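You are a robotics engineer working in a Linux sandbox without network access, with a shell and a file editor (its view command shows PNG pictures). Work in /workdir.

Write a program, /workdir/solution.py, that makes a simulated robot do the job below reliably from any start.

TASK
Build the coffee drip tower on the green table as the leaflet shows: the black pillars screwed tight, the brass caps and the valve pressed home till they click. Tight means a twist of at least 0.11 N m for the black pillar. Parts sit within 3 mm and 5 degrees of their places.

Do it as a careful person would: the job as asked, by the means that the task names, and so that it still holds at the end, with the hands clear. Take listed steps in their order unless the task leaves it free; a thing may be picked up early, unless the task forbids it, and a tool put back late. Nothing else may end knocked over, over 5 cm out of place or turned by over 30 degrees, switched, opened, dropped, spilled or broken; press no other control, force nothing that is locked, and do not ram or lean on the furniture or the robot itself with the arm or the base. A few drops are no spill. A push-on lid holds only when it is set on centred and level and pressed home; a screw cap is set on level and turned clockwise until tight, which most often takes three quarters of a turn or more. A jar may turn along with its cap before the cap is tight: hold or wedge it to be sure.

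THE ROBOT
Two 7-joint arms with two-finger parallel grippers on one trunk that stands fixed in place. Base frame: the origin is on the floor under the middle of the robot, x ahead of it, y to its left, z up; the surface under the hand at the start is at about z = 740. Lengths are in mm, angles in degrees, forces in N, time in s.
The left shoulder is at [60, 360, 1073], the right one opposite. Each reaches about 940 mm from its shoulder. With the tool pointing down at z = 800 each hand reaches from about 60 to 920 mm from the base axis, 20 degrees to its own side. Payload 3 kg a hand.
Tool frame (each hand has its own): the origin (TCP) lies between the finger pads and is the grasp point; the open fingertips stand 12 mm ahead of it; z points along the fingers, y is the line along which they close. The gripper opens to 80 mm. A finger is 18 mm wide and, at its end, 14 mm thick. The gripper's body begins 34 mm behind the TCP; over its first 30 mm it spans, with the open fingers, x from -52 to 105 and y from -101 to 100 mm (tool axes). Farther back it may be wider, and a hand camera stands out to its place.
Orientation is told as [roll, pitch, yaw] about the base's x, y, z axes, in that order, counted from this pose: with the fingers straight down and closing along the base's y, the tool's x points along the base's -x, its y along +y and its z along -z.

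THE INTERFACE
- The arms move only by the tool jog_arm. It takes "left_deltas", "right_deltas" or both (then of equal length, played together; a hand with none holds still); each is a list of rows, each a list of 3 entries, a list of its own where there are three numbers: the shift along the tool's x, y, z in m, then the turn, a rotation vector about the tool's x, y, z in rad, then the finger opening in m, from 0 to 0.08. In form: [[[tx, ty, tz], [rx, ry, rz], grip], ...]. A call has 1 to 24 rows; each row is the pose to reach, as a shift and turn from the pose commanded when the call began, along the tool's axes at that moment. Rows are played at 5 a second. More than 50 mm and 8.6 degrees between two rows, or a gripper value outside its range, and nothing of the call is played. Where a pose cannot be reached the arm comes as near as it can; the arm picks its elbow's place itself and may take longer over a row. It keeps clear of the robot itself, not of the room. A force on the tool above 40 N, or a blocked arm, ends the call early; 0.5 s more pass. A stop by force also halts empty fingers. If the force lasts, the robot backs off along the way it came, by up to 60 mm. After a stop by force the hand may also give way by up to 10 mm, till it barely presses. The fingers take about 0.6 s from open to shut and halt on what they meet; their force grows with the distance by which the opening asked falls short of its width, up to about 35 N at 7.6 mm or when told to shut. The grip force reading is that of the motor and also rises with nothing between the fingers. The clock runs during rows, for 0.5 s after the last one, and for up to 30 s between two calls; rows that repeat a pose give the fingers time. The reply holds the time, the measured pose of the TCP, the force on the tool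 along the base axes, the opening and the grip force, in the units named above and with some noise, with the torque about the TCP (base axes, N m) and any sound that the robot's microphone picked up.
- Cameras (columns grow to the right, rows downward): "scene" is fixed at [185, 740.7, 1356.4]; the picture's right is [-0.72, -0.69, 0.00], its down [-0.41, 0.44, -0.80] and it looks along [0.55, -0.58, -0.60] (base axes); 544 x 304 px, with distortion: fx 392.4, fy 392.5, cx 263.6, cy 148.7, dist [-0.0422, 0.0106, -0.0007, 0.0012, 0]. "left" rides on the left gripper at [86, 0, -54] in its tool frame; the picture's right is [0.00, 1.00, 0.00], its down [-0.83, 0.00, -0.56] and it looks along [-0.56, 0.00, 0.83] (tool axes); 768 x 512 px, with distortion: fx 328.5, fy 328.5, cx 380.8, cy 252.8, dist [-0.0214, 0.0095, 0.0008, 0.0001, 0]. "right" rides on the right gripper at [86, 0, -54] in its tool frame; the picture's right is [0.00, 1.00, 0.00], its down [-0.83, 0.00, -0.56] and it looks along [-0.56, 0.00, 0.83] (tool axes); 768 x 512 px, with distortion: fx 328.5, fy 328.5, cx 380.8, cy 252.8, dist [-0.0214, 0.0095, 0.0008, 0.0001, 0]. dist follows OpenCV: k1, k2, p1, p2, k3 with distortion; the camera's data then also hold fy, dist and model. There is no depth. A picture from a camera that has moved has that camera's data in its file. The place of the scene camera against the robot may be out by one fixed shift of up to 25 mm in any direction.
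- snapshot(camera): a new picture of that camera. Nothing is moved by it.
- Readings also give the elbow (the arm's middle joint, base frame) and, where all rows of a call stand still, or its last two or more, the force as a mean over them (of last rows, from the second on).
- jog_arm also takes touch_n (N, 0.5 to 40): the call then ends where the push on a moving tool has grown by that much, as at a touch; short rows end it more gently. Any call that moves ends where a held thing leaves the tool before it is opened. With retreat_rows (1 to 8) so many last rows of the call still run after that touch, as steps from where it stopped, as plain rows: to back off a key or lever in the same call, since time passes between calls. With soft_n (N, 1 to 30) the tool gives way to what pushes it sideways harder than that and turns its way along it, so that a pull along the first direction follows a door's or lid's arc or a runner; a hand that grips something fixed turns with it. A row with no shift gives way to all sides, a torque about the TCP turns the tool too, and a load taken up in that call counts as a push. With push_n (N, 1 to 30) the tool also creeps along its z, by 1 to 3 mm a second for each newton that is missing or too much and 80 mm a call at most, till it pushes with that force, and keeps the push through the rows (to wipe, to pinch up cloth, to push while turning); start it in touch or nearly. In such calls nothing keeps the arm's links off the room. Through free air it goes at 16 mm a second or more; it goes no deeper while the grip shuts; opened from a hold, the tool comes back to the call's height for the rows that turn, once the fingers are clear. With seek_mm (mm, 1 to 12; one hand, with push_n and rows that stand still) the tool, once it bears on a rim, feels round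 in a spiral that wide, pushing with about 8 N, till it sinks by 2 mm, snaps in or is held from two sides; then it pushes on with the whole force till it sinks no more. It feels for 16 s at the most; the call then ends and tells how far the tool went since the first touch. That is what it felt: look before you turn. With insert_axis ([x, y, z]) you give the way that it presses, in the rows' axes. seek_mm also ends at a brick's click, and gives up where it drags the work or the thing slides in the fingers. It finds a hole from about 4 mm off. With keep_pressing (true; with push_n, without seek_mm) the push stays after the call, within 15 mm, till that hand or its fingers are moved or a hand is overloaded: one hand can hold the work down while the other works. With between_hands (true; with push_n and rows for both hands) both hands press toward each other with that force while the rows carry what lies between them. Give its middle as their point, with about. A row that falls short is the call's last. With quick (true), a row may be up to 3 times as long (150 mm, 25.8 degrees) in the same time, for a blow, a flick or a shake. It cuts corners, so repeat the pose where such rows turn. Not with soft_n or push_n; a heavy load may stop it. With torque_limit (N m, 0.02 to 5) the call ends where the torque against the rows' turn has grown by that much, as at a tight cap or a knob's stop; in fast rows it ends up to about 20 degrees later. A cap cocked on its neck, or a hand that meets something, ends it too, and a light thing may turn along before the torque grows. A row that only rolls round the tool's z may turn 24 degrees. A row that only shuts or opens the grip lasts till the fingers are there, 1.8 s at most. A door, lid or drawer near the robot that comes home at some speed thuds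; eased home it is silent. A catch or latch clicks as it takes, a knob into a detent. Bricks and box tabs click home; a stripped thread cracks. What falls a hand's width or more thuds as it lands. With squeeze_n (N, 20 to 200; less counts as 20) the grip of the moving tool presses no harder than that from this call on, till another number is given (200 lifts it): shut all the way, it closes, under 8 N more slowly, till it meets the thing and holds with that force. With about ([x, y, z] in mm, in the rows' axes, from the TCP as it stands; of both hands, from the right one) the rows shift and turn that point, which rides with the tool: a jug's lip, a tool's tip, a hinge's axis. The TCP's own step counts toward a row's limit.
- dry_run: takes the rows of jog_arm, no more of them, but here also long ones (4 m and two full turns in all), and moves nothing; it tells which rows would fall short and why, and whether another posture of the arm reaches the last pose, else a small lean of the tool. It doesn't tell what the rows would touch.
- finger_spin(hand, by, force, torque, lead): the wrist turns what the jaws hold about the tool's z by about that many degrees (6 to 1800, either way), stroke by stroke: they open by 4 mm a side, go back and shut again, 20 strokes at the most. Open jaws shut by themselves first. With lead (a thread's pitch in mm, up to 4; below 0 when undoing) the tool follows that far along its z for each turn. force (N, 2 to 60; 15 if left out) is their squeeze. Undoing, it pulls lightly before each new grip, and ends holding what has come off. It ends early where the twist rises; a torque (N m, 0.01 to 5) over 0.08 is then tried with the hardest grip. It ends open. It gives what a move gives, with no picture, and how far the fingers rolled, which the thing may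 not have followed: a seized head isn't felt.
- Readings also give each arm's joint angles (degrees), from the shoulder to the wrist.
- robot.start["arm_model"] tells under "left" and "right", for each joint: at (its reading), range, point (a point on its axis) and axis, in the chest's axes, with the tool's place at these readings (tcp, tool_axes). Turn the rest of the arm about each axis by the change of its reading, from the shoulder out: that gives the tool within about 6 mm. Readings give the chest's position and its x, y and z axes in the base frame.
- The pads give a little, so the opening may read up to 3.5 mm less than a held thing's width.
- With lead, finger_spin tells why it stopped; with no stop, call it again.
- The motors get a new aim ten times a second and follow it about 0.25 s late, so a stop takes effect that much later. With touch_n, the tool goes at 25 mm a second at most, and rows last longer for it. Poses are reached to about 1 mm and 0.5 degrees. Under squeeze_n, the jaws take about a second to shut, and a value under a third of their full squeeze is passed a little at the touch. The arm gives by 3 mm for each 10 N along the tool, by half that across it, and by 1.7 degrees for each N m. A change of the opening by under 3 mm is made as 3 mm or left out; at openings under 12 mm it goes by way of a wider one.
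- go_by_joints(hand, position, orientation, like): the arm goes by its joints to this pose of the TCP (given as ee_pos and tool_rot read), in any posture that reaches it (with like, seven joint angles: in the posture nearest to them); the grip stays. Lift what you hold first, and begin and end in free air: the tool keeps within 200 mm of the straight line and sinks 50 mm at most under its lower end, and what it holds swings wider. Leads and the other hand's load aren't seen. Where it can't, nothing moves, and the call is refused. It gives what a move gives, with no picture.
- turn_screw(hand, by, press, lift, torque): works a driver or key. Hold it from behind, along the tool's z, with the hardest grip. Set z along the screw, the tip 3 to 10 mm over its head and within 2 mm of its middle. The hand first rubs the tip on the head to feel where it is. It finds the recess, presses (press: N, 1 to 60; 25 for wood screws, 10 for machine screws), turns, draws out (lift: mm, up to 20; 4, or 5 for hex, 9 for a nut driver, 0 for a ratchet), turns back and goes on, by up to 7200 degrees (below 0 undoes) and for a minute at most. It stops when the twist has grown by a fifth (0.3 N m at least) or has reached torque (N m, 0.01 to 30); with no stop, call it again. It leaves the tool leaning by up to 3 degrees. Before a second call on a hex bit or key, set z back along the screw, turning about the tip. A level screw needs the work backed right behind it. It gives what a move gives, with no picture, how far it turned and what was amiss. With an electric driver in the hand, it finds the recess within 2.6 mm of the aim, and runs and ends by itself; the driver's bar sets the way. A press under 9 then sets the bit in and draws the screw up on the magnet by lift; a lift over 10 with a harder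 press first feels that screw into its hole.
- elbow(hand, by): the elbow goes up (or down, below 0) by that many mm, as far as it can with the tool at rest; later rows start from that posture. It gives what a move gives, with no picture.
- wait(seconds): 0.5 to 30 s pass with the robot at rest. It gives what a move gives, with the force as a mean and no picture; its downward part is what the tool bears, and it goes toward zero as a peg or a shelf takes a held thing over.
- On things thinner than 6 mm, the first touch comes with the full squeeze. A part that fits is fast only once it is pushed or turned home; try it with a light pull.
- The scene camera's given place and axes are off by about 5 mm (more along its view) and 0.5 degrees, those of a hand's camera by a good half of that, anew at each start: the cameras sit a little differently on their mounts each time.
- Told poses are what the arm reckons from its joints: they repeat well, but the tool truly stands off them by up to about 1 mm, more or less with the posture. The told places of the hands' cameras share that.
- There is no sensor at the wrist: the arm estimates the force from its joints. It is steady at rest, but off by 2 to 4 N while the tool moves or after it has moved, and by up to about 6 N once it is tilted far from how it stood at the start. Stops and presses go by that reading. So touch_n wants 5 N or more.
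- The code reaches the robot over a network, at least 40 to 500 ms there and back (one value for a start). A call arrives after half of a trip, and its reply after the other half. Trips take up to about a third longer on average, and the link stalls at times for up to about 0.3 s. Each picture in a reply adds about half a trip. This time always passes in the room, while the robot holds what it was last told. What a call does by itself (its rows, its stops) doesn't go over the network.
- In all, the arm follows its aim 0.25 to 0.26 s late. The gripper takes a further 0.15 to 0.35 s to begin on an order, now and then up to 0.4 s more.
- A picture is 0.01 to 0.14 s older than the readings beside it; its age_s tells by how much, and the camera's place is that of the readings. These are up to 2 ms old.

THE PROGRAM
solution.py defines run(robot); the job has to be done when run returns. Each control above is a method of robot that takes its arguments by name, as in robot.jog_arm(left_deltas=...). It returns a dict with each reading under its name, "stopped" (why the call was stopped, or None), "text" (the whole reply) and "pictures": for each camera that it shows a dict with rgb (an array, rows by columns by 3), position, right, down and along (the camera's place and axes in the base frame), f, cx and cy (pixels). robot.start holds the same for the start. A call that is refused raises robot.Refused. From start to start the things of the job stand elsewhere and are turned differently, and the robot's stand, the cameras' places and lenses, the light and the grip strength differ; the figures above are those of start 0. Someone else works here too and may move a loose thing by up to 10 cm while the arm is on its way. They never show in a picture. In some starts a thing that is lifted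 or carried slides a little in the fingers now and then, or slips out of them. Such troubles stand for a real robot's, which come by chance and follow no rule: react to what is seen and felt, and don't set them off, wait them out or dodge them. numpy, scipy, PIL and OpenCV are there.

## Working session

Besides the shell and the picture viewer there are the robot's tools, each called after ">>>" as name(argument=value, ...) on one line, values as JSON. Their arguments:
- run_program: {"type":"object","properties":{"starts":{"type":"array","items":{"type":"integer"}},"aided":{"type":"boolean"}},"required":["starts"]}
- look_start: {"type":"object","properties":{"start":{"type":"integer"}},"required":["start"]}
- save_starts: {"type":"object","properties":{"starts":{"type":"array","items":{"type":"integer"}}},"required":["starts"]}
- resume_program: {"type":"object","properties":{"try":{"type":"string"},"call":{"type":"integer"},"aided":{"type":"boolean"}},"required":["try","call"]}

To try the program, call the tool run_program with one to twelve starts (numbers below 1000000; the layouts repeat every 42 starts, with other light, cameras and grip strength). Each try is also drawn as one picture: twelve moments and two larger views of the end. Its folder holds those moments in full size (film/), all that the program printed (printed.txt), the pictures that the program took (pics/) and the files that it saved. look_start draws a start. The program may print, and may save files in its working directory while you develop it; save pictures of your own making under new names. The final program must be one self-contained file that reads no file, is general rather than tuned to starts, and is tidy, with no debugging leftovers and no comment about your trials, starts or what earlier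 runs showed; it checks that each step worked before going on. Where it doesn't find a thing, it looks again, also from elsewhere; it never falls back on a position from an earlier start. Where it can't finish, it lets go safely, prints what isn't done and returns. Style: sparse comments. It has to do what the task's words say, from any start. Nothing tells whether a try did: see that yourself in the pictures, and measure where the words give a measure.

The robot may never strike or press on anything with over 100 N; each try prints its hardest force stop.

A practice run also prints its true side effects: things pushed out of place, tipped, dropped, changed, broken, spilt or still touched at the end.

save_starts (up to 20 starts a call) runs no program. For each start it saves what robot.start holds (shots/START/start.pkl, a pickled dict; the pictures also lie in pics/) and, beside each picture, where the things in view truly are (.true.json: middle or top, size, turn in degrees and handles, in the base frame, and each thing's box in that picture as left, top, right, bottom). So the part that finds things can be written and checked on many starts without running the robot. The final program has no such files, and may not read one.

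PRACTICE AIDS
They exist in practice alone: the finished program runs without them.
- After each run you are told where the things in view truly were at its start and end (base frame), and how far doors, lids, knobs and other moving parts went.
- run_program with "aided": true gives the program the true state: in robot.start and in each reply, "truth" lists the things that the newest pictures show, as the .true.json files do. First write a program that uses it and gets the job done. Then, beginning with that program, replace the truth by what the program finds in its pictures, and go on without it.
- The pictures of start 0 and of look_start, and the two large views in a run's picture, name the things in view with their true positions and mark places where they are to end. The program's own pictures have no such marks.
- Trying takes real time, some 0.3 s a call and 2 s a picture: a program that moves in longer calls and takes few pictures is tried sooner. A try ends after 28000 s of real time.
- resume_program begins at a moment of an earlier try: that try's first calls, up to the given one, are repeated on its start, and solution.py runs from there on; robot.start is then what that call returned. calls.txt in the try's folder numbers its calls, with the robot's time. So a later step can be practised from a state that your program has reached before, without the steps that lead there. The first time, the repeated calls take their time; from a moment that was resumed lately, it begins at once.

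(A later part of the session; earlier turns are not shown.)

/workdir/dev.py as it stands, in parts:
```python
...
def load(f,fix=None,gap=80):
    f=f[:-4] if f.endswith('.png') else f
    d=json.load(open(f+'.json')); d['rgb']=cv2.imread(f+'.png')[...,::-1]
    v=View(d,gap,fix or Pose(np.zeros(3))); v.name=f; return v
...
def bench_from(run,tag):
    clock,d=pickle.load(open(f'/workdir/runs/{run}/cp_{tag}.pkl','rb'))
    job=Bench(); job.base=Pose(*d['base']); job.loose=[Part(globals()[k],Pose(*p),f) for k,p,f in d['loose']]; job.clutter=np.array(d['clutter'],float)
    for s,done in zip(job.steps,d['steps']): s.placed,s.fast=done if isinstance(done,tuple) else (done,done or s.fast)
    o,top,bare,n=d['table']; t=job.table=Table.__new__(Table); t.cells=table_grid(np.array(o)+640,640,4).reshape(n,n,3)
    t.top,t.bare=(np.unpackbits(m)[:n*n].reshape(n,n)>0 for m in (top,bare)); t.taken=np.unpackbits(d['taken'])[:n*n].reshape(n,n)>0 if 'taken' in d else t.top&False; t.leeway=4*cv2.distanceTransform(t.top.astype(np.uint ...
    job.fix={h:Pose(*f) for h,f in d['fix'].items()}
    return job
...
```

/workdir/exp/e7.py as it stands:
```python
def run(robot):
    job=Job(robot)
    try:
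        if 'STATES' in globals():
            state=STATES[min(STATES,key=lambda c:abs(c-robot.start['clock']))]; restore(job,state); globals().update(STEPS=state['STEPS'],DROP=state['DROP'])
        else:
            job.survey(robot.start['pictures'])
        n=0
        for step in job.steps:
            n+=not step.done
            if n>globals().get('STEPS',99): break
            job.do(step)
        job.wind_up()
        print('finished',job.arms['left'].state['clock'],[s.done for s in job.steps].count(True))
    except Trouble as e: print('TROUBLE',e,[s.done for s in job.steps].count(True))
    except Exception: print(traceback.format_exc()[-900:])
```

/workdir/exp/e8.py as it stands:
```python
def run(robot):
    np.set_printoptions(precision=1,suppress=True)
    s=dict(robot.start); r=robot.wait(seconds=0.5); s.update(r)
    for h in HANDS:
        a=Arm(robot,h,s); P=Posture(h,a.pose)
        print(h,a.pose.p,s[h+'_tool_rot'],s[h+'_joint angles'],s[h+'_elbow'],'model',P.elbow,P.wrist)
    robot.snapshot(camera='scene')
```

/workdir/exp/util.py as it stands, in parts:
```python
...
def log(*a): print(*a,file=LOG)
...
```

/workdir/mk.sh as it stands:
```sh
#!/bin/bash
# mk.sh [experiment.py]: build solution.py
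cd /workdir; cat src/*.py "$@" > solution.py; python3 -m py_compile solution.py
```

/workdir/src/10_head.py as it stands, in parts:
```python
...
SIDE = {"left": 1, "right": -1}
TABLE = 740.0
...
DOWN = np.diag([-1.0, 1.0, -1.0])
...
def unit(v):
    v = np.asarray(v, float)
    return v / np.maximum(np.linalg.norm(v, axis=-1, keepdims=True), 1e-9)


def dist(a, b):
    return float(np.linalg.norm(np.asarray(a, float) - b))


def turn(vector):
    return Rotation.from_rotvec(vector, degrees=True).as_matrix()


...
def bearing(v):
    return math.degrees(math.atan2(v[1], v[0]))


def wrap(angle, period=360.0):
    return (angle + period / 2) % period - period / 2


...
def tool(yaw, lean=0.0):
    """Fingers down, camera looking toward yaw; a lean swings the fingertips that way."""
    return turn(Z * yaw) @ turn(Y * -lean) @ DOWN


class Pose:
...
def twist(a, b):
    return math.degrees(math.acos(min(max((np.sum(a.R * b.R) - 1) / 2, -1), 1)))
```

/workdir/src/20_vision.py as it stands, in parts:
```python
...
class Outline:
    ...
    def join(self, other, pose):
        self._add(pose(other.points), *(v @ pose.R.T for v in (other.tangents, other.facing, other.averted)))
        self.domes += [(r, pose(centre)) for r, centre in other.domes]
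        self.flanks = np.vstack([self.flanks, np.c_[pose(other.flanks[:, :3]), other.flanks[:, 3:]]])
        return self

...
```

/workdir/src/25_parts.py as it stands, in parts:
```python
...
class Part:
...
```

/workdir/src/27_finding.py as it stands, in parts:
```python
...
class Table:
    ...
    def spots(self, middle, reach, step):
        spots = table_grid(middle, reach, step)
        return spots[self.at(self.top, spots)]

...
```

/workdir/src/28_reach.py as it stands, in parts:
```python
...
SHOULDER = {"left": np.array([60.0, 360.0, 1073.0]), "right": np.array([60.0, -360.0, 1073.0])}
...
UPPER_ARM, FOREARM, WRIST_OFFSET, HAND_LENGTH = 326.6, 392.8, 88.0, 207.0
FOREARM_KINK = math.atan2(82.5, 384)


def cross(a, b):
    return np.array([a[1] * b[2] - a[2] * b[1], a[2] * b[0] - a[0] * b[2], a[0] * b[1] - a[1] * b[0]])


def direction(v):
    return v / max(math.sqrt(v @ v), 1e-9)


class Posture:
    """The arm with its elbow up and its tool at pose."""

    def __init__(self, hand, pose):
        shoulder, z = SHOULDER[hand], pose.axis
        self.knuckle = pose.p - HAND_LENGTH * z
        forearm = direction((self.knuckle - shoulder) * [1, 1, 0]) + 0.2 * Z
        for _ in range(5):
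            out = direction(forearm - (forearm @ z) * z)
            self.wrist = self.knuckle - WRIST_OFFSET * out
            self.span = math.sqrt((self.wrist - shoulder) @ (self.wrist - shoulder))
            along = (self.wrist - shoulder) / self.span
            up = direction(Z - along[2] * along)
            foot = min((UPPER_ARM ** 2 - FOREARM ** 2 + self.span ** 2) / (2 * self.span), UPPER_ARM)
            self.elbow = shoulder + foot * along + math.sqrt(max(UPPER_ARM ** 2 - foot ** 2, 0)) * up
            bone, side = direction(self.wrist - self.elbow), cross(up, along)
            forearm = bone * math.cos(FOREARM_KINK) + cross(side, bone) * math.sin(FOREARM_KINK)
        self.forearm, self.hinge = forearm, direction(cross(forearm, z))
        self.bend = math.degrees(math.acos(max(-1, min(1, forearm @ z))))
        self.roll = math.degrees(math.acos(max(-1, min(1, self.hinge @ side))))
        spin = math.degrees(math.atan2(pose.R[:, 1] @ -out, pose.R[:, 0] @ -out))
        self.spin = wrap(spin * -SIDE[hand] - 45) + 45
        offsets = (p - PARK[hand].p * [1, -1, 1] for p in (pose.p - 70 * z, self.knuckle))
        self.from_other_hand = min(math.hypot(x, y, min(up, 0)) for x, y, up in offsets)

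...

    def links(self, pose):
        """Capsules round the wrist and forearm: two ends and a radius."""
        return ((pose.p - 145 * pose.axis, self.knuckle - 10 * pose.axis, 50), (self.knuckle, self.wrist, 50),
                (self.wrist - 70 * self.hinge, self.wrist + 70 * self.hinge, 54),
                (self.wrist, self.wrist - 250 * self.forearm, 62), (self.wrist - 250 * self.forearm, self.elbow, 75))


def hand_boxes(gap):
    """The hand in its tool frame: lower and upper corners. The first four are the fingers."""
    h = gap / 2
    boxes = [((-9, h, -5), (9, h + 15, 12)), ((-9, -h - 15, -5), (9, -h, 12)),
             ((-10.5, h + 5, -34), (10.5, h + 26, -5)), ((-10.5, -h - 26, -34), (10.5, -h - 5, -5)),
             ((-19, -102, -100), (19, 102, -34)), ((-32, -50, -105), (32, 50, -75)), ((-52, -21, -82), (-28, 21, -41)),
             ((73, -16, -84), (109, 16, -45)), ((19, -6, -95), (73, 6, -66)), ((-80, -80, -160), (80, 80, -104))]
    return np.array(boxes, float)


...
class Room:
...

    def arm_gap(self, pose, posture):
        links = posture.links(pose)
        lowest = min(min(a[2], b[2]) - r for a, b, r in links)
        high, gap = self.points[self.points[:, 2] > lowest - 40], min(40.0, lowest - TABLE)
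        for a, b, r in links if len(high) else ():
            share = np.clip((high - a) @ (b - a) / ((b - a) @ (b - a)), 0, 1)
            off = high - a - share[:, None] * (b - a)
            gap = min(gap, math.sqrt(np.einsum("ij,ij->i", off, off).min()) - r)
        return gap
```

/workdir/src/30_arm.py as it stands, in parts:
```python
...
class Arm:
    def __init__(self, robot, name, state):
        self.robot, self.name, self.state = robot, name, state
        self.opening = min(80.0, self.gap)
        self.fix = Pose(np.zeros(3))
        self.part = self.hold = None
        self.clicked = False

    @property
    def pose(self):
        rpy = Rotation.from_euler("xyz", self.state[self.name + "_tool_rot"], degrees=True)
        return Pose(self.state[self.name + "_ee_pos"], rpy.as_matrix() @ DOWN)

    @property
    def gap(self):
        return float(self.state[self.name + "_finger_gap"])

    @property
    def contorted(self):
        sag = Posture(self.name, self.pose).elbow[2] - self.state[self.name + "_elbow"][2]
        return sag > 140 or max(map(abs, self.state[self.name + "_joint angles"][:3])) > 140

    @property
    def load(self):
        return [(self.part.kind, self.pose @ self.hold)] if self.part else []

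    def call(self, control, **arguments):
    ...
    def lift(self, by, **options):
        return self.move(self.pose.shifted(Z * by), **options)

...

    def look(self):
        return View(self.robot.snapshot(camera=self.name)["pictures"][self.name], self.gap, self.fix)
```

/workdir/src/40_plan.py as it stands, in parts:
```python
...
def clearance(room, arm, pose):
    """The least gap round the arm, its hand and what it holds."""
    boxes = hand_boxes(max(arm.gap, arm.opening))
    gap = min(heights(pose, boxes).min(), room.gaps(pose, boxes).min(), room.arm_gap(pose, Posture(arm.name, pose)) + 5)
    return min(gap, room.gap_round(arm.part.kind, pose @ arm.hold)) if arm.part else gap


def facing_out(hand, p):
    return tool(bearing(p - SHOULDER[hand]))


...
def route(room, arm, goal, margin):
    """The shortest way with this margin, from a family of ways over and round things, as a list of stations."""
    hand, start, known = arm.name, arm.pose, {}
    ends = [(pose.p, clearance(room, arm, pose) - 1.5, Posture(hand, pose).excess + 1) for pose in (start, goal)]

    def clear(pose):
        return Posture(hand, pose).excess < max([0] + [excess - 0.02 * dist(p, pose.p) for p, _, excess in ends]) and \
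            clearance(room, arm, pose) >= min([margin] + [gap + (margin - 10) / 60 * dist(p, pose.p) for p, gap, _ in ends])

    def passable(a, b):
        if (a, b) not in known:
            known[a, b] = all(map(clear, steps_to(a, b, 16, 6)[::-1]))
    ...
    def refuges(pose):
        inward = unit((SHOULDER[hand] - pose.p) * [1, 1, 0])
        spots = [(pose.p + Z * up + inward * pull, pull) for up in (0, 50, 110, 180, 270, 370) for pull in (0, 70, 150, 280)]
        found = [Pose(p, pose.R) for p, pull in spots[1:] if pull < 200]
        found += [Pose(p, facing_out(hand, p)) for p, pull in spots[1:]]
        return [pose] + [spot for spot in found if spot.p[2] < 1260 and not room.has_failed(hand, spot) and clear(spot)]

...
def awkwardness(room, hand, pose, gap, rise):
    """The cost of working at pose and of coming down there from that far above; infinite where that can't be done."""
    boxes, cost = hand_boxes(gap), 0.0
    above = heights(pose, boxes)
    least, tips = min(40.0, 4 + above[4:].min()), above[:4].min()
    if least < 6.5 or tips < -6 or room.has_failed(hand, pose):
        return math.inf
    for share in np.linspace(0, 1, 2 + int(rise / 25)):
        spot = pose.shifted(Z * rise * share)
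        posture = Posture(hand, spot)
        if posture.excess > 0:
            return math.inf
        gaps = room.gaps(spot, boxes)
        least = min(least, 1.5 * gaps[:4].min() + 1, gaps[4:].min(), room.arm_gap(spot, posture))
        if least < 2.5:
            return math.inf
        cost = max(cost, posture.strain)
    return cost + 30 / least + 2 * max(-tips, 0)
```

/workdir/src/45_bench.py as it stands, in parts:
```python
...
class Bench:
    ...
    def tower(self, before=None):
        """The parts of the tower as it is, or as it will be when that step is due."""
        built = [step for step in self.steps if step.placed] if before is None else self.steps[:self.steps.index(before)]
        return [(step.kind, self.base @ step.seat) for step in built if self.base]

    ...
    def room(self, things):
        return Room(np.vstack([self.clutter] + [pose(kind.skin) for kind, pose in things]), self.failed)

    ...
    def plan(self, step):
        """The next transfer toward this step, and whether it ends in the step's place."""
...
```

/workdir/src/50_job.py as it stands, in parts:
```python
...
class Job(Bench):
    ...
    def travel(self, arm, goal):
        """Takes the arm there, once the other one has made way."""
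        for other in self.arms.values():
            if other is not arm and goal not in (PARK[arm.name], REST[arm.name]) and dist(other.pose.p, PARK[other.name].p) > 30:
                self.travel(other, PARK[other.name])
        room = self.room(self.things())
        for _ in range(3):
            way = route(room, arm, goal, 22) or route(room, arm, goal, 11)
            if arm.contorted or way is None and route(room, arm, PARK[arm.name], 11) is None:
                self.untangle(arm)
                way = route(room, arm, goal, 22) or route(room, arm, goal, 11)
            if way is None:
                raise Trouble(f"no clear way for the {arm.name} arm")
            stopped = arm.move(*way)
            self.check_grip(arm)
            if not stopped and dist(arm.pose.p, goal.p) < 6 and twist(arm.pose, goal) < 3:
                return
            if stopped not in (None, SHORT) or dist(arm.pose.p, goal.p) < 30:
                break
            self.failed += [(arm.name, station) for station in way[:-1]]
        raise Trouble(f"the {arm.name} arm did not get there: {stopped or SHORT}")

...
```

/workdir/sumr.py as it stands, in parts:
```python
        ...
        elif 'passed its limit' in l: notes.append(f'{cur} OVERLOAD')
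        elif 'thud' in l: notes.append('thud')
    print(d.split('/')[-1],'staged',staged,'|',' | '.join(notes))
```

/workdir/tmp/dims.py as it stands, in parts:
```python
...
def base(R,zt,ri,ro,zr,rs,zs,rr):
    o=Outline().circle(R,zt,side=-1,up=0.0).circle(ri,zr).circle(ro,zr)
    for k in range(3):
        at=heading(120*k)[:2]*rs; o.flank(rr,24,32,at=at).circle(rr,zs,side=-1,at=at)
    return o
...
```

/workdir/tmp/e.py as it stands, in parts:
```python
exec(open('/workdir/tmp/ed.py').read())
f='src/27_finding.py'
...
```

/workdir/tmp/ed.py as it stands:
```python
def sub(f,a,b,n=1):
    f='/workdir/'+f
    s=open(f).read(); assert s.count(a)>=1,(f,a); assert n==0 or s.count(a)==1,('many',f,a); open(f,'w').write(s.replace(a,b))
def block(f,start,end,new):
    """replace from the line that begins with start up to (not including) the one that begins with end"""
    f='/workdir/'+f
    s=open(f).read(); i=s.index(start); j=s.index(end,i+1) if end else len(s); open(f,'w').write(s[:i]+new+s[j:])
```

>>> resume_program(try="041_start32", call=200, aided=true)

```text
start 32: the program ran to its end; ended at 729 s after 2 calls; force stops 0; side effects: ct ring1 is still touched; picture: runs/042_start32/film.png
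truly, at the start (base frame, mm): beech pillar middle [666.0, 16.0, 811.0], turned -82.0 degrees; beech pillar middle [674.0, -39.0, 811.0], turned -82.0 degrees; beech pillar middle [681.0, -93.0, 811.0], turned -82.0 degrees; walnut ring middle [476.0, 327.0, 745.0], turned 175.0 degrees; walnut ring middle [632.0, 343.0, 745.0], turned -85.0 degrees; amber carafe middle [340.0, 429.0, 774.0], turned 88.0 degrees; grounds glass middle [510.0, 530.0, 774.0], turned -20.0 degrees; blue drip tank middle [703.0, 476.0, 779.0], turned 180.0 degrees; stem filter middle [787.0, 36.0, 766.0], turned 12.0 degrees; drip spreader middle [861.0, 109.0, 748.0], turned 158.0 degrees; tank cover middle [728.0, 192.0, 748.0], turned -117.0 degrees; black pillar middle [597.0, 6.0, 814.0], turned -82.0 degrees; brass cap middle [426.0, 306.0, 748.0], turned -48.0 degrees; black pillar middle [605.0, -48.0, 814.0], turned -82.0 degrees; brass cap middle [624.0, -215.0, 748.0], turned 114.0 degrees; black pillar middle [612.0, -103.0, 814.0], turned -82.0 degrees
truly, at the end (base frame, mm): beech pillar middle [666.0, 16.0, 811.0], turned -82.0 degrees; beech pillar middle [674.0, -39.0, 811.0], turned -82.0 degrees; beech pillar middle [681.0, -93.0, 811.0], turned -82.0 degrees; walnut ring middle [567.0, 152.0, 868.0], turned 140.0 degrees; walnut ring middle [632.0, 343.0, 745.0], turned -85.0 degrees; amber carafe middle [578.0, 163.0, 797.0], turned 20.0 degrees; grounds glass middle [510.0, 530.0, 774.0], turned -20.0 degrees; blue drip tank middle [703.0, 476.0, 779.0], turned 180.0 degrees; stem filter middle [787.0, 36.0, 766.0], turned 12.0 degrees; drip spreader middle [861.0, 109.0, 748.0], turned 158.0 degrees; tank cover middle [400.0, -109.0, 748.0], turned 165.0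 degrees; black pillar middle [634.0, 153.0, 825.0], turned -54.0 degrees; brass cap middle [426.0, 306.0, 748.0], turned -48.0 degrees; black pillar middle [540.0, 119.0, 825.0], turned -54.0 degrees; brass cap middle [624.0, -215.0, 748.0], turned 114.0 degrees; black pillar middle [557.0, 218.0, 825.0], turned -54.0 degrees
left [858.9 107.7 760. ] [-0.2, 35.1, -150.2] [7.3, 78.7, 29.2, 48.4, -75.8, 49.9, -92.6] [375.9, 278.9, 1064.1] model [ 365.7  245.  1077.5] [703.3 118.  922.1]
right [ 431.9 -500.9 1100.4] [0.0, -0.1, 0.4] [-15.2, -27.9, -5.0, 142.2, -2.6, 65.5, -19.0] [-15.0, -346.9, 1391.1] model [  -9.6 -333.6 1391. ] [ 349.3 -469.7 1307.3]
```

```bash
cd /workdir; ls runs/042_start32/pics | tail -3; cat > tmp/t17.py <<'E'
exec(open('/workdir/dev.py').read())
job=bench_from('041_start32','08'); room=job.room(job.tower())
pose=Pose([858.9,107.7,760],Rotation.from_euler('xyz',[-0.2,35.1,-150.2],degrees=True).as_matrix()@DOWN)
P=Posture('left',pose); print(P.span,P.bend,P.roll,P.spin,room.arm_gap(pose,P),P.forearm)
for a,b,r in P.links(pose):
    h=room.points; s=np.clip((h-a)@(b-a)/((b-a)@(b-a)),0,1); d=np.linalg.norm(h-a-s[:,None]*(b-a),axis=1); i=d.argmin(); print(a,b,r,d[i]-r,h[i],s[i])
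st=pickle.load(open('shots/32/start.pkl','rb')); M=st['arm_model']['left']; print(M)
E
python3 tmp/t17.py
```

```text
234_scene.json
234_scene.png
703.6725646714845 39.581028108015076 44.34251995535265 98.52902401475012 7.144546408886029 [ 0.76 -0.29 -0.58]
[786.8   65.83 878.63] [751.    45.03 937.54] 50 97.90263510370335 [824.3 208.5 868. ] 0.0
[755.97  47.92 929.36] [703.31 118.05 922.1 ] 50 30.68514606093774 [644.74 143.93 873.  ] 1.0
[659.13  81.17 882.24] [747.48 154.92 961.96] 54 7.144546408886022 [639.79 140.01 873.  ] 0.0966005681144237
[703.31 118.05 922.1 ] [ 512.66  189.75 1067.05] 62 9.278436657530861 [638.06 151.36 887.  ] 0.15582687519228802
[ 512.66  189.75 1067.05] [ 365.66  245.04 1077.54] 75 111.51016569209656 [554.45 214.67 887.  ] 0.0
{'at': [5.14, -25.48, 4.78, 158.42, 2.76, 46.96, 7.55], 'range': [[-164.0, 164.0], [-99.0, 99.0], [-164.0, 164.0], [6.0, 174.0], [-164.0, 164.0], [-33.0, 179.0], [-209.0, 119.0]], 'point': [[60.0, 360.0, 0.0], [60.0, 360.0, 0.0], [-75.4, 372.2, 285.3], [-2.1, 358.7, 320.6], [331.6, 310.4, 119.1], [331.6, 310.4, 119.1], [418.9, 298.9, 12.2]], 'axis': [[0.0, 0.0, -1.0], [0.0897, 0.996, 0.0], [0.4285, -0.0386, -0.9027], [0.1643, 0.9858, 0.0358], [-0.7252, 0.0961, 0.6818], [0.1319, 0.9913, 0.0006], [-0.001, -0.0005, 1.0]], 'slides': [False, False, False, False, False, False, False], 'tcp': [419.0, 298.9, -87.8], 'tool_axes': [[-1.0, 0.0005, -0.001], [0.0005, 1.0, 0.0005], [0.001, 0.0005, -1.0]]}
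```

View /workdir/runs/042_start32/film.png

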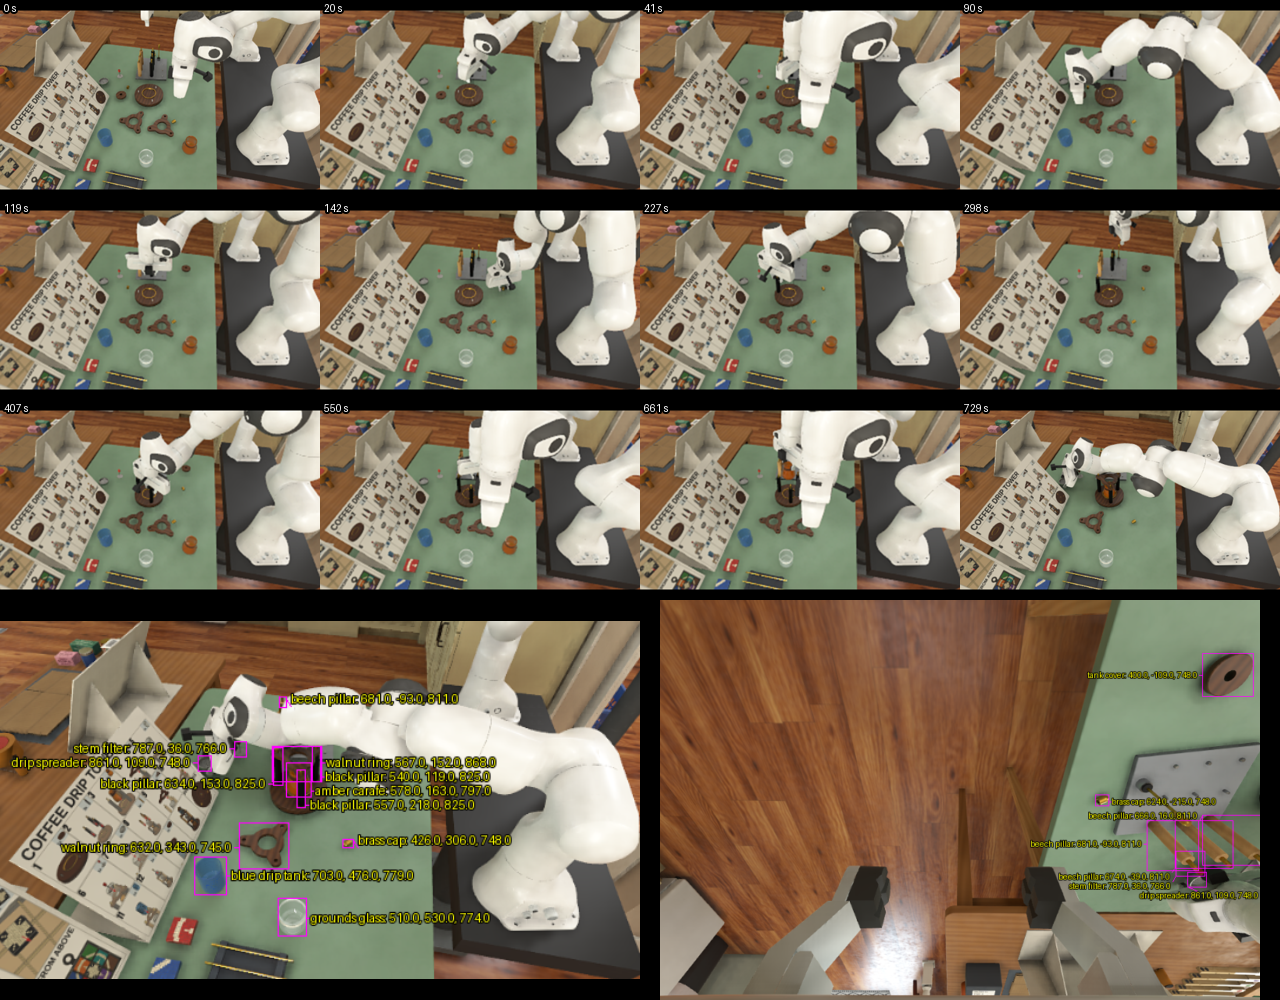

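```bash
cd /workdir && cat >> dev.py <<'E'
def fk(M,q):
    T=Pose(np.zeros(3)); out=[]
    for p,a,at,x in zip(M['point'],M['axis'],M['at'],q):
        R=turn(unit(a)*(x-at)); p=np.array(p); out.append((T(p)+Z*1073,T.R@unit(a))); T=T@Pose(p-R@p,R)
    return out,T(M['tcp'])+Z*1073
E
cat > tmp/t17.py <<'E'
exec(open('/workdir/dev.py').read())
job=bench_from('041_start32','08'); room=job.room(job.tower())
M=pickle.load(open('shots/32/start.pkl','rb'))['arm_model']['left']
J,tcp=fk(M,[7.3, 78.7, 29.2, 48.4, -75.8, 49.9, -92.6]); print(tcp)
for j in J: print(j)
w,f,h=J[4][0],-J[4][1],J[5][1]
B=np.array([f,h,np.cross(f,h)]); q=(room.points-w)@B.T; q=q[(q[:,0]>-300)&(q[:,0]<80)]
r=np.hypot(q[:,1],q[:,2]); 
for i in r.argsort()[:12]: print(q[i],r[i])
E
python3 tmp/t17.py; ./mk.sh exp/e8.py
```

```text
[858.88 107.64 760.19]
(array([  60.,  360., 1073.]), array([ 0.,  0., -1.]))
(array([  60.,  360., 1073.]), array([0.13, 0.99, 0.  ]))
(array([ 367.39,  320.59, 1134.92]), array([-0.97,  0.12, -0.2 ]))
(array([ 376.21,  278.9 , 1064.31]), array([ 0.21,  0.85, -0.48]))
(array([709.26, 121.92, 927.46]), array([-0.73,  0.46,  0.51]))
(array([709.26, 121.92, 927.46]), array([0.69, 0.44, 0.58]))
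(array([809.17,  78.53, 841.93]), array([-0.5 , -0.29,  0.82]))
[-44.63 -59.07 -45.72] 74.69560744750171
[-44.65 -61.24 -43.78] 75.2745789792928
[-46.39 -58.23 -47.88] 75.38775795299564
[-46.42 -63.46 -43.19] 76.7647957583576
[-48.9  -59.22 -48.99] 76.852901544547
[-48.92 -64.44 -44.3 ] 78.20321686872532
[-50.67 -61.44 -48.4 ] 78.2165720684115
[-50.69 -63.61 -46.46] 78.76874665023988
[-30.01 -61.52 -53.75] 81.68946690028274
[-29.22 -65.85 -49.21] 82.20717730532152
[-33.21 -58.99 -58.57] 83.13343172437018
[-31.01 -70.99 -46.02] 84.60051062145912
```

>>> resume_program(try="030_start0", call=306, aided=true)

```text
start 0: the program ran to its end; ended at 967 s after 2 calls; force stops 0; side effects: ct post1 is still touched; picture: runs/043_start0/film.png
truly, at the start (base frame, mm): beech pillar middle [695.0, -19.0, 811.0], turned -94.0 degrees; beech pillar middle [691.0, -74.0, 811.0], turned -94.0 degrees; beech pillar middle [688.0, -128.0, 811.0], turned -94.0 degrees; walnut ring middle [494.0, 274.0, 745.0], turned 28.0 degrees; walnut ring middle [801.0, 288.0, 745.0], turned -92.0 degrees; amber carafe middle [637.0, 487.0, 774.0], turned -18.0 degrees; grounds glass middle [631.0, 380.0, 774.0], turned 113.0 degrees; blue drip tank middle [738.0, 415.0, 779.0], turned 90.0 degrees; stem filter middle [796.0, 178.0, 766.0], turned -166.0 degrees; drip spreader middle [790.0, -100.0, 748.0], turned -30.0 degrees; tank cover middle [535.0, 118.0, 748.0], turned -176.0 degrees; black pillar middle [625.0, -14.0, 814.0], turned -94.0 degrees; brass cap middle [768.0, -244.0, 748.0], turned 59.0 degrees; black pillar middle [622.0, -69.0, 814.0], turned -94.0 degrees; brass cap middle [683.0, -278.0, 748.0], turned 47.0 degrees; black pillar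 middle [618.0, -124.0, 814.0], turned -94.0 degrees
truly, at the end (base frame, mm): beech pillar middle [637.0, 76.0, 933.0], turned -135.0 degrees; beech pillar middle [734.0, 102.0, 933.0], turned -48.0 degrees; beech pillar middle [663.0, 173.0, 933.0], turned -80.0 degrees; walnut ring middle [674.0, 127.0, 868.0], turned 17.0 degrees; walnut ring middle [668.0, 110.0, 980.0], turned 133.0 degrees; amber carafe middle [678.0, 113.0, 797.0], turned -61.0 degrees; grounds glass middle [678.0, 112.0, 889.0], turned 98.0 degrees; blue drip tank middle [738.0, 415.0, 779.0], turned 90.0 degrees; stem filter middle [678.0, 112.0, 886.0], turned -60.0 degrees; drip spreader middle [678.0, 112.0, 925.0], turned -133.0 degrees; tank cover middle [535.0, 118.0, 748.0], turned -176.0 degrees; black pillar middle [661.0, 169.0, 825.0], turned -57.0 degrees; black pillar middle [639.0, 71.0, 825.0], turned -28.0 degrees; black pillar middle [735.0, 100.0, 825.0], turned 18.0 degrees; brass cap middle [798.0, -34.0, 748.0], turned 6.0 degrees; drip valve middle [579.0, -171.0, 812.0], turned -94.0 degrees
left [ 429.6  498.8 1101.5] [0.2, 0.1, 0.1] [-17.4, -28.3, -2.8, 142.4, -1.7, 65.9, -19.1] [-15.2, 341.1, 1389.9] model [ -12.4  332.9 1390.3] [ 347.5  467.4 1308.5]
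right [796.9 -35.7 753.7] [0.0, -10.3, 5.8] [42.7, 75.9, -34.1, 54.5, 38.2, 48.9, 5.5] [329.0, -175.1, 1083.9] model [ 356.5 -226.6 1103.9] [683.2 -79.7 942.7]
```

```bash
cd /workdir
cat > tmp/t17.py <<'E'
exec(open('/workdir/dev.py').read())
for run,cp,s,hand,q,p,rot in (('041_start32','08',32,'left',[7.3, 78.7, 29.2, 48.4, -75.8, 49.9, -92.6],[858.9,107.7,760],[-0.2,35.1,-150.2]),('030_start0','16',0,'right',[42.7, 75.9, -34.1, 54.5, 38.2, 48.9, 5.5],[796.9,-35.7,753.7],[0,-10.3,5.8])):
    job=bench_from(run,cp); room=job.room(job.tower())
    pose=Pose(p,Rotation.from_euler('xyz',rot,degrees=True).as_matrix()@DOWN); P=Posture(hand,pose)
    M=pickle.load(open(f'shots/{s}/start.pkl','rb'))['arm_model'][hand]
    J,tcp=fk(M,q); w,f,h=J[4][0],-J[4][1],J[5][1]
    print('model gap',room.arm_gap(pose,P),'wrist',P.wrist,w,'forearm',P.forearm,f,'hinge',P.hinge,h)
    B=np.array([f,h,np.cross(f,h)]); Q=(room.points-w)@B.T; k=(Q[:,0]>-300)&(Q[:,0]<80); Q=Q[k]; pts=room.points[k]
    r=np.hypot(Q[:,1],Q[:,2])
    for i in r.argsort()[:5]: print(Q[i],r[i],pts[i])
E
python3 tmp/t17.py
```

```text
model gap 7.144546408886029 wrist [703.31 118.05 922.1 ] [709.26 121.92 927.46] forearm [ 0.76 -0.29 -0.58] [ 0.73 -0.46 -0.51] hinge [0.63 0.53 0.57] [0.69 0.44 0.58]
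[-44.63 -59.07 -45.72] 74.69560744750171 [638.06 151.36 887.  ]
[-44.65 -61.24 -43.78] 75.2745789792928 [636.49 148.91 887.  ]
[-46.39 -58.23 -47.88] 75.38775795299564 [637.44 154.2  887.  ]
[-46.42 -63.46 -43.19] 76.7647957583576 [633.65 148.29 887.  ]
[-48.9  -59.22 -48.99] 76.852901544547 [635.   155.77 887.  ]
model gap 25.096627338695868 wrist [683.19 -79.67 942.72] [675.55 -56.93 941.73] forearm [ 0.73  0.33 -0.59] [-0.84 -0.16  0.51] hinge [-0.45  0.89 -0.07] [-0.19  0.98 -0.02]
[ 30.23 119.47 -20.64] 121.24048037713851 [637.26  57.83 973.  ]
[ 24.81 119.1  -23.87] 121.47059927110857 [643.51  58.69 973.  ]
[ 13.17 122.14  -1.75] 122.15340483577432 [641.69  61.01 948.  ]
[ 19.58 121.94 -12.48] 122.57588157955405 [641.69  61.01 960.5 ]
[  6.77 122.34   8.98] 122.67241128769398 [641.69  61.01 935.5 ]
```

```bash
cd /workdir && cat > exp/e8.py <<'E'
def run(robot):
    np.set_printoptions(precision=1,suppress=True)
    s=dict(robot.start); r=robot.wait(seconds=0.5); s.update(r); h='right'
    a=Arm(robot,h,s)
    def say(t):
        P=Posture(h,a.pose); print(t,s['clock'],a.pose.p,s[h+'_joint angles'],s[h+'_elbow'],'model',P.elbow,[l for l in s['text'].split('\n') if not l.startswith(('chest','left','right','clock','truth','stops so far'))])
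    say('hover'); a.lift(60); say('up')
    a.call('elbow',hand=h,by=100); say('elbow')
    a.lift(-60); say('hover'); a.lift(-25); say('-25'); a.lift(-33,shift=5,touch_n=9); say('grasp'); a.lift(120); say('up')
E
./mk.sh exp/e8.py
```

```text
(no output)
```

>>> resume_program(try="030_start0", call=304, aided=true)

```text
start 0: the program ran to its end; ended at 972 s after 7 calls; force stops 0; side effects: none; picture: runs/044_start0/film.png
truly, at the start (base frame, mm): beech pillar middle [695.0, -19.0, 811.0], turned -94.0 degrees; beech pillar middle [691.0, -74.0, 811.0], turned -94.0 degrees; beech pillar middle [688.0, -128.0, 811.0], turned -94.0 degrees; walnut ring middle [494.0, 274.0, 745.0], turned 28.0 degrees; walnut ring middle [801.0, 288.0, 745.0], turned -92.0 degrees; amber carafe middle [637.0, 487.0, 774.0], turned -18.0 degrees; grounds glass middle [631.0, 380.0, 774.0], turned 113.0 degrees; blue drip tank middle [738.0, 415.0, 779.0], turned 90.0 degrees; stem filter middle [796.0, 178.0, 766.0], turned -166.0 degrees; drip spreader middle [790.0, -100.0, 748.0], turned -30.0 degrees; tank cover middle [535.0, 118.0, 748.0], turned -176.0 degrees; black pillar middle [625.0, -14.0, 814.0], turned -94.0 degrees; brass cap middle [768.0, -244.0, 748.0], turned 59.0 degrees; black pillar middle [622.0, -69.0, 814.0], turned -94.0 degrees; brass cap middle [683.0, -278.0, 748.0], turned 47.0 degrees; black pillar middle [618.0, -124.0, 814.0], turned -94.0 degrees
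truly, at the end (base frame, mm): beech pillar middle [639.0, 70.0, 933.0], turned -137.0 degrees; beech pillar middle [735.0, 100.0, 933.0], turned -47.0 degrees; beech pillar middle [661.0, 169.0, 933.0], turned -77.0 degrees; walnut ring middle [674.0, 127.0, 868.0], turned 17.0 degrees; walnut ring middle [668.0, 103.0, 978.0], turned 137.0 degrees; amber carafe middle [679.0, 113.0, 797.0], turned -60.0 degrees; grounds glass middle [678.0, 112.0, 889.0], turned 98.0 degrees; blue drip tank middle [738.0, 415.0, 779.0], turned 90.0 degrees; stem filter middle [678.0, 112.0, 886.0], turned -60.0 degrees; drip spreader middle [678.0, 111.0, 925.0], turned -133.0 degrees; tank cover middle [535.0, 118.0, 748.0], turned -176.0 degrees; black pillar middle [661.0, 169.0, 825.0], turned -57.0 degrees; black pillar middle [639.0, 71.0, 825.0], turned -27.0 degrees; black pillar middle [735.0, 101.0, 825.0], turned 19.0 degrees; brass cap middle [798.0, -34.0, 748.0], turned 6.0 degrees; drip valve middle [579.0, -171.0, 812.0], turned -94.0 degrees
hover 963.6 [796.3 -34.5 814.6] [43.4, 67.9, -33.2, 59.6, 35.1, 51.7, 2.0] [322.8, -174.0, 1128.1] model [ 350.1 -229.5 1146.9] []
up 964.8 [796.8 -34.9 874.7] [45.6, 62.9, -36.8, 61.4, 35.5, 56.1, 1.6] [312.9, -172.0, 1157.9] model [ 341.5 -233.3 1179.6] []
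elbow 966.1 [796.6 -34.7 874.8] [36.8, 58.1, -20.3, 62.8, 17.6, 52.2, 8.3] [325.1, -198.2, 1174.0] model [ 341.1 -233.  1180.3] []
hover 967.2 [796.4 -34.5 815.2] [35.7, 64.0, -18.8, 60.9, 18.0, 48.0, 8.5] [334.1, -196.1, 1142.0] model [ 349.8 -229.2 1147.8] []
-25 968.1 [795.9 -34.1 790.5] [35.2, 66.7, -18.2, 59.5, 18.1, 46.6, 8.7] [337.0, -196.0, 1126.0] model [ 352.7 -227.7 1132. ] []
grasp 970.2 [795.6 -33.9 757.2] [34.5, 70.9, -17.4, 56.5, 18.1, 45.2, 9.1] [341.1, -196.9, 1101.8] model [ 356.  -226.2 1107.3] []
up 971.8 [796.1 -34.8 876.4] [35.8, 57.7, -18.7, 62.9, 15.8, 52.1, 9.0] [326.1, -201.1, 1176.1] model [ 340.6 -233.2 1181.7] []
```

```bash
cd /workdir
cat tmp/t5.py; grep -h '  sag' runs/041*/log.txt | cut -c1-110 | head -20; ls runs/*/cp_00.pkl | wc -l
```

```text
exec(open('/workdir/dev.py').read())
K={k.name:k for k in LOOKS}
def bench(s):
    bp,bR,th,tb=pickle.load(open(f'tmp/lay{s}.pkl','rb')); B=Bench(); B.base=Pose(bp,bR); B.table=Table.__new__(Table); B.table.__dict__=tb
    B.loose=[Part(K[n],Pose(p,R),p[2] if n!='brass cap' else (740 if p[2]<755 else 751)) for n,p,R in th]; B.map_clutter(survey_views(f'022_start{s}')[0]); return B
D=lambda g:'%.0f/%.0f'%(wrap(bearing(g.R[:,1])-90),np.degrees(np.arcsin(-g.R[2,0])))
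def txt(t,final):
    return '%s %s%.0f %s%s'%(t.part.kind.name.split()[-1 if 'pillar' not in t.part.kind.name else 0],t.hand[0],t.cost,D(t.start@t.hold.inv()),'' if final else ' >(%d,%d)'%tuple(t.end.p[:2]))
if __name__=='__main__':
  for s in map(int,sys.argv[1:]):
    B=bench(s); out=[]; t1=time.time()
    for i,step in enumerate(B.steps[1:]):
        try:
            for _ in range(9):
                t,final=B.plan(step)
                if not final or t.cost>12: out.append('%d:'%(i+1)+txt(t,final))
                B.loose.remove(t.part)
                if final: break
                B.loose.append(Part(t.part.kind,t.end))
        except Trouble as e: out.append('!!! '+str(e)+str([np.round(p.middle-B.base.p) for p in B.loose if p.kind is step.kind]))
        step.placed=step.fast=True
    print(s,'%.0fs'%(time.time()-t1),' | '.join(out),flush=True)
  sag 74 left [ 433.8  499.8 1100.5] [-135.8, 49.4, 127.4, 139.1, -37.7, 79.1, 12.0]
  sag 106 left [ 430.4  500.6 1101.2] [-129.9, 57.1, 124.8, 138.8, -43.8, 84.3, 17.1]
  sag 108 right [ 641.4 -298.6  924.2] [-100.0, -52.9, 102.6, 120.7, 56.6, 51.0, 18.4]
  sag 36 right [ 677.5   58.3 1154.8] [-108.1, -44.6, 115.3, 66.3, 44.6, 79.8, -26.6]
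  sag 105 left [ 428.3  498.7 1099.3] [-130.6, 57.0, 125.1, 139.5, -43.5, 83.9, 17.3]
  sag 41 left [ 319.4  230.2 1118.8] [-113.8, 59.1, 150.3, 152.9, -25.5, 83.1, 53.3]
  sag 130 right [ 320.8 -229.6 1119.8] [-39.0, -75.7, 42.7, 149.7, 41.5, 98.5, -18.8]
  sag 53 right [ 641.3  -55.3 1023.8] [150.6, -56.9, -120.7, 84.8, 24.3, 80.3, -110.8]
  sag 32 right [790.  -32.5 822.3] [-132.0, -68.2, 138.5, 63.4, 53.1, 54.0, -43.3]
  sag 25 right [ 585.   111.6 1129.6] [-93.3, -32.8, 119.6, 84.5, 35.5, 69.1, -35.5]
  sag 98 right [ 319.8 -230.  1120. ] [-31.5, -69.9, 39.9, 150.8, 37.0, 93.0, -13.4]
  sag 30 left [673.6 -38.3 908.2] [-114.7, -48.9, 136.9, 84.6, 39.7, 55.9, -32.8]
  sag 9 left [ 556.6  218.6 1019.7] [-91.2, 14.1, 108.6, 132.9, -19.1, 47.3, 19.6]
  sag 88 left [ 429.1  499.3 1099.7] [-133.9, 53.1, 126.6, 139.8, -40.7, 81.1, 14.5]
  sag 114 left [585.  338.  813.8] [-66.8, 57.4, 68.3, 125.7, -71.8, 55.5, -38.0]
  sag 151 left [ 640.6  159.  1024.2] [-44.8, 81.4, 86.2, 81.9, -14.1, 93.0, -94.1]
  sag 94 right [ 428.4 -499.1 1100. ] [-88.9, -54.5, 54.0, 139.5, 41.5, 82.5, -56.6]
  sag 157 right [ 535.  -302.   923.1] [-86.4, -60.7, 88.9, 135.0, 67.5, 70.5, -37.5]
  sag 99 right [ 574.8    9.5 1153.7] [-85.3, -54.5, 84.2, 85.0, 55.1, 97.8, -28.6]
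  sag 86 right [ 429.8 -500.2 1097.8] [-87.2, -52.4, 53.4, 139.8, 40.2, 80.6, -55.6]
54
```

```bash
cd /workdir && cat > tmp/t18.py <<'E'
exec(open('/workdir/dev.py').read())
D=lambda g:'%.0f/%.0f'%(wrap(bearing(g.R[:,1])-90),np.degrees(np.arcsin(-g.R[2,0])))
def txt(t,final):
    return '%s %s%.0f%s'%(t.part.kind.name.split()[-1 if 'pillar' not in t.part.kind.name else 0][:4],t.hand[0],t.cost,'' if final else '>')
runs={int(f.split('start')[1].split('/')[0])%42:f.split('/')[1] for f in sorted(glob.glob('runs/*/cp_00.pkl')) if f.split('/')[1]>'029'}
for s in ([int(a) for a in sys.argv[2:]] or sorted(runs)[int(sys.argv[1])::2]):
    B=bench_from(runs[s],'00'); out=[]; t1=time.time(); n=0
    for i,step in enumerate(B.steps[1:]):
        try:
            for _ in range(12):
                t,final=B.plan(step); n+=1
                if t.cost>16: out.append('%d:'%(i+1)+txt(t,final))
                B.loose.remove(t.part)
                if final: break
                B.loose.append(Part(t.part.kind,t.end))
        except Trouble as e: out.append('!!! '+str(e)[24:]+str([np.round(p.middle-B.base.p) for p in B.loose if p.kind is step.kind]))
        step.placed=step.fast=True
    print(s,'%.0fs'%(time.time()-t1),'n',n,' '.join(out),flush=True)
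E
mkdir -p tmp/src_before && cp src/* tmp/src_before/
export OMP_NUM_THREADS=1 OPENBLAS_NUM_THREADS=1; (python3 tmp/t18.py 0 > tmp/plan_old0.txt 2>&1 &) ; timeout 560 python3 tmp/t18.py 1 > tmp/plan_old1.txt 2>&1; sort -n tmp/plan_old?.txt
```

```text
0 25s n 20 15:cap r18>
1 40s n 24 1:cap l30> 7:filt r26>
2 26s n 21 1:cove l20>
3 25s n 21 9:cap r21> 15:cap r18>
4 22s n 20 
5 53s n 28 1:cap r51> 15:cap r20>
6 41s n 20 14:cap l17 15:cap r19
7 29s n 21 
8 30s n 20 1:cap r21>
9 31s n 21 15:cap r21>
10 30s n 24 1:cap l26> 3:spre r20> 7:filt r22>
11 35s n 26 3:spre r21> 3:cap r38>
12 31s n 22 14:cap l18> 15:cap r30>
13 33s n 20 15:cap l19>
14 25s n 21 3:cap l28> 15:cap r18
15 40s n 23 3:cap r18> 7:filt l18> 14:cap r16> 15:cap r21>
16 42s n 23 2:cap r18> 15:cap r21>
18 40s n 22 3:cap r21> 14:cap l16> 15:cap r21>
19 35s n 22 6:filt l17> 15:cap r18>
20 39s n 23 1:cove l25> 14:cap r20> 15:cap r23>
21 41s n 23 14:cap r16> 15:cap r19>
22 39s n 21 15:cap l17>
23 38s n 21 
24 48s n 23 8:spre r16 15:cap r19>
25 46s n 22 15:cap r21>
26 44s n 24 1:spre l21> 1:cap l28>
27 38s n 23 1:cap r26> 15:cap l21>
28 41s n 24 1:cap r25> 1:cap l34>
29 37s n 21 
31 43s n 23 1:cap r27> 8:spre r28>
```

```bash
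cd /workdir && cat > tmp/p1.py <<'E'
exec(open('tmp/ed.py').read())
f='src/28_reach.py'
sub(f,'''    """The arm with its elbow up and its tool at pose."""

    def __init__(self, hand, pose):
        shoulder, z = SHOULDER[hand], pose.axis
        self.knuckle = pose.p - HAND_LENGTH * z
''','''    """The arm with its tool at pose and its elbow up, or swung aside by that angle."""

    def __init__(self, hand, pose, swing=0.0):
        shoulder, z = SHOULDER[hand], pose.axis
        self.hand, self.pose, self.knuckle = hand, pose, pose.p - HAND_LENGTH * z
''')
sub(f,'''            up = direction(Z - along[2] * along)
''','''            up = direction(Z - along[2] * along)
            up = up * math.cos(math.radians(swing)) + cross(along, up) * math.sin(math.radians(swing)) if swing else up
''')
sub(f,'''            self.elbow = shoulder + foot * along + math.sqrt(max(UPPER_ARM ** 2 - foot ** 2, 0)) * up
''','''            self.crook = math.sqrt(max(UPPER_ARM ** 2 - foot ** 2, 0))
            self.elbow = shoulder + foot * along + self.crook * up
''')
block(f,'    def links(self, pose):','def hand_boxes','''    @property
    def links(self):
        """Capsules round the wrist and forearm: two ends and a radius."""
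        z, wrist, middle = self.pose.axis, self.wrist, self.wrist - 250 * self.forearm
        left, right = wrist - 70 * self.hinge, wrist + 70 * self.hinge
        return ((self.pose.p - 145 * z, self.knuckle - 10 * z, 50), (self.knuckle, wrist, 50), (left, right, 54),
                (left, middle, 50), (right, middle, 50), (wrist, middle, 62), (middle, self.elbow, 75))


''')
block(f,'    def arm_gap(self, pose, posture):',None,'''    def links_gap(self, posture):
        links = posture.links
        lowest = min(min(a[2], b[2]) - r for a, b, r in links)
        high, gap = self.points[self.points[:, 2] > lowest - 70], min(70.0, lowest - TABLE)
        for a, b, r in links if len(high) else ():
            share = np.clip((high - a) @ (b - a) / ((b - a) @ (b - a)), 0, 1)
            off = high - a - share[:, None] * (b - a)
            gap = min(gap, math.sqrt(np.einsum("ij,ij->i", off, off).min()) - r)
        return gap

    def arm_gap(self, posture):
        """The least gap round the arm, whose elbow may stray to either side."""
        gap = self.links_gap(posture)
        return min([gap] + [self.links_gap(Posture(posture.hand, posture.pose, swing)) for swing in (-STRAY, STRAY) if gap < 60])


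''')
sub(f,'FOREARM_KINK = math.atan2(82.5, 384)\n','FOREARM_KINK = math.atan2(82.5, 384)\nSTRAY = 22.0\n')
f='src/40_plan.py'
sub(f,'room.arm_gap(pose, Posture(arm.name, pose)) + 5','room.arm_gap(Posture(arm.name, pose)) + 5')
sub(f,'room.arm_gap(spot, posture)','room.arm_gap(posture)')
sub(f,'''def facing_out(hand, p):
    return tool(bearing(p - SHOULDER[hand]))
''','''def facing_out(hand, p, spin):
    return tool(bearing(p - SHOULDER[hand]) - SIDE[hand] * spin)
''')
sub(f,'''        found += [Pose(p, facing_out(hand, p)) for p, pull in spots[1:]]
''','''        found += [Pose(p, facing_out(hand, p, spin)) for p, _ in spots[1:] for spin in spins]
''')
sub(f,'''    ends = [(pose.p, clearance''','''    spins = (0, 90) if max(Posture(hand, pose).spin for pose in (start, goal)) > 130 else (0,)
    ends = [(pose.p, clearance''')
f='src/30_arm.py'
sub(f,'''    @property
    def contorted(self):''','''    @property
    def strayed(self):
        posture = Posture(self.name, self.pose)
        return dist(posture.elbow, self.state[self.name + "_elbow"]) > max(math.radians(STRAY) * posture.crook, 35)

    @property
    def contorted(self):''')
sub(f,'''    def look(self):''','''    def raise_elbow(self):
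        for _ in range(2):
            if self.strayed:
                with contextlib.suppress(Trouble):
                    self.call("elbow", hand=self.name, by=150)

    def look(self):''')
f='src/50_job.py'
sub(f,'''            if not stopped and dist(arm.pose.p, goal.p) < 6 and twist(arm.pose, goal) < 3:
                return
''','''            if not stopped and dist(arm.pose.p, goal.p) < 6 and twist(arm.pose, goal) < 3:
                return arm.raise_elbow()
''')
E
python3 tmp/p1.py
sed -i 's/room.arm_gap(pose,P)/room.arm_gap(P)/' tmp/t17.py; python3 tmp/t17.py | grep model | cut -c1-30
export OMP_NUM_THREADS=1 OPENBLAS_NUM_THREADS=1; pkill -f t18.py; (python3 tmp/t18.py 0 > tmp/plan_new0.txt 2>&1 &) ; python3 tmp/t18.py 1 > tmp/plan_new1.txt 2>&1; sleep 45; sort -n tmp/plan_new?.txt
```

```text
model gap -4.542859506570011 w
model gap 5.577999850762147 wr
Still running in the background as job /tmp/bash_jobs.1000/200d53849be9 (pid 9780).
```

```bash
cd /workdir && sort -n tmp/plan_new?.txt
```

```text
0 35s n 20 11:cap r16>
1 48s n 24 1:cap l30> 7:filt r26>
2 33s n 21 1:cove l20>
3 42s n 21 8:cap r21> 15:cap r18>
4 38s n 20 
5 84s n 28 1:cap r51> 15:cap r20>
6 67s n 21 15:cap r19
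7 47s n 21 8:spre r18
8 44s n 21 1:cap r21>
9 48s n 21 15:cap r21>
10 38s n 24 1:cap l26> 3:spre r23> 7:filt r22>
11 63s n 26 1:spre r21> 3:cap r23>
12 73s n 22 14:cap r20> 15:cap r30>
13 63s n 21 15:cap r20>
14 45s n 21 3:cap r30> 15:cap r18
15 55s n 23 3:cap r18> 7:filt l18> 14:cap r16> 15:cap r21>
16 60s n 23 2:cap r18> 15:cap r21>
18 56s n 22 3:cove l19> 3:cap r21> 14:cap l16> 15:cap r21>
19 41s n 22 6:filt l18> 15:cap r18>
20 58s n 23 1:cove l25> 6:filt l16> 14:cap r20> 15:cap r23>
21 52s n 23 5:cap r16> 15:cap r19>
22 47s n 21 5:cap l18>
23 50s n 21 
24 66s n 24 8:spre r16 15:cap r19>
25 61s n 22 9:cap r20>
26 57s n 24 1:spre l21> 1:cap l28>
27 45s n 23 1:cap r26> 15:cap l21>
28 56s n 24 1:cap r25> 1:cap l34>
29 46s n 21 
30 76s n 26 7:filt r28> 13:cap r17> 14:cap r18> 15:cap r26>
31 69s n 24 1:cap r27> 8:spre r29> 15:cap r16>
32 63s n 24 6:spre l21> 15:cap r19>
33 60s n 22 1:cap l33> 14:cap r17> 15:cap r32>
36 42s n 21 1:cap r32> 15:cap r19>
```

```bash
cd /workdir && cat >> exp/hooks.py <<'E'
_raise=Arm.raise_elbow
def raise_elbow(self):
    if self.strayed:
        P=Posture(self.name,self.pose); d=lambda:dist(P.elbow,self.state[self.name+'_elbow']); a=d(); p=self.pose.p; _raise(self); log('  elbow %s crook %.0f off %.0f -> %.0f'%(self.name,P.crook,a,d()),self.pose.p-p)
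Arm.raise_elbow=raise_elbow
E
sed -i "s/elif 'thud' in l: notes.append('thud')/elif 'thud' in l: notes.append('thud')\n        elif 'leant' in l or 'heard: pop' in l or l.startswith(('SHOVE','UNTANGLE')): notes.append(l.strip()[:70])/" sumr.py
./mk.sh exp/util.py exp/hooks.py exp/e7.py
```

```text
(no output)
```

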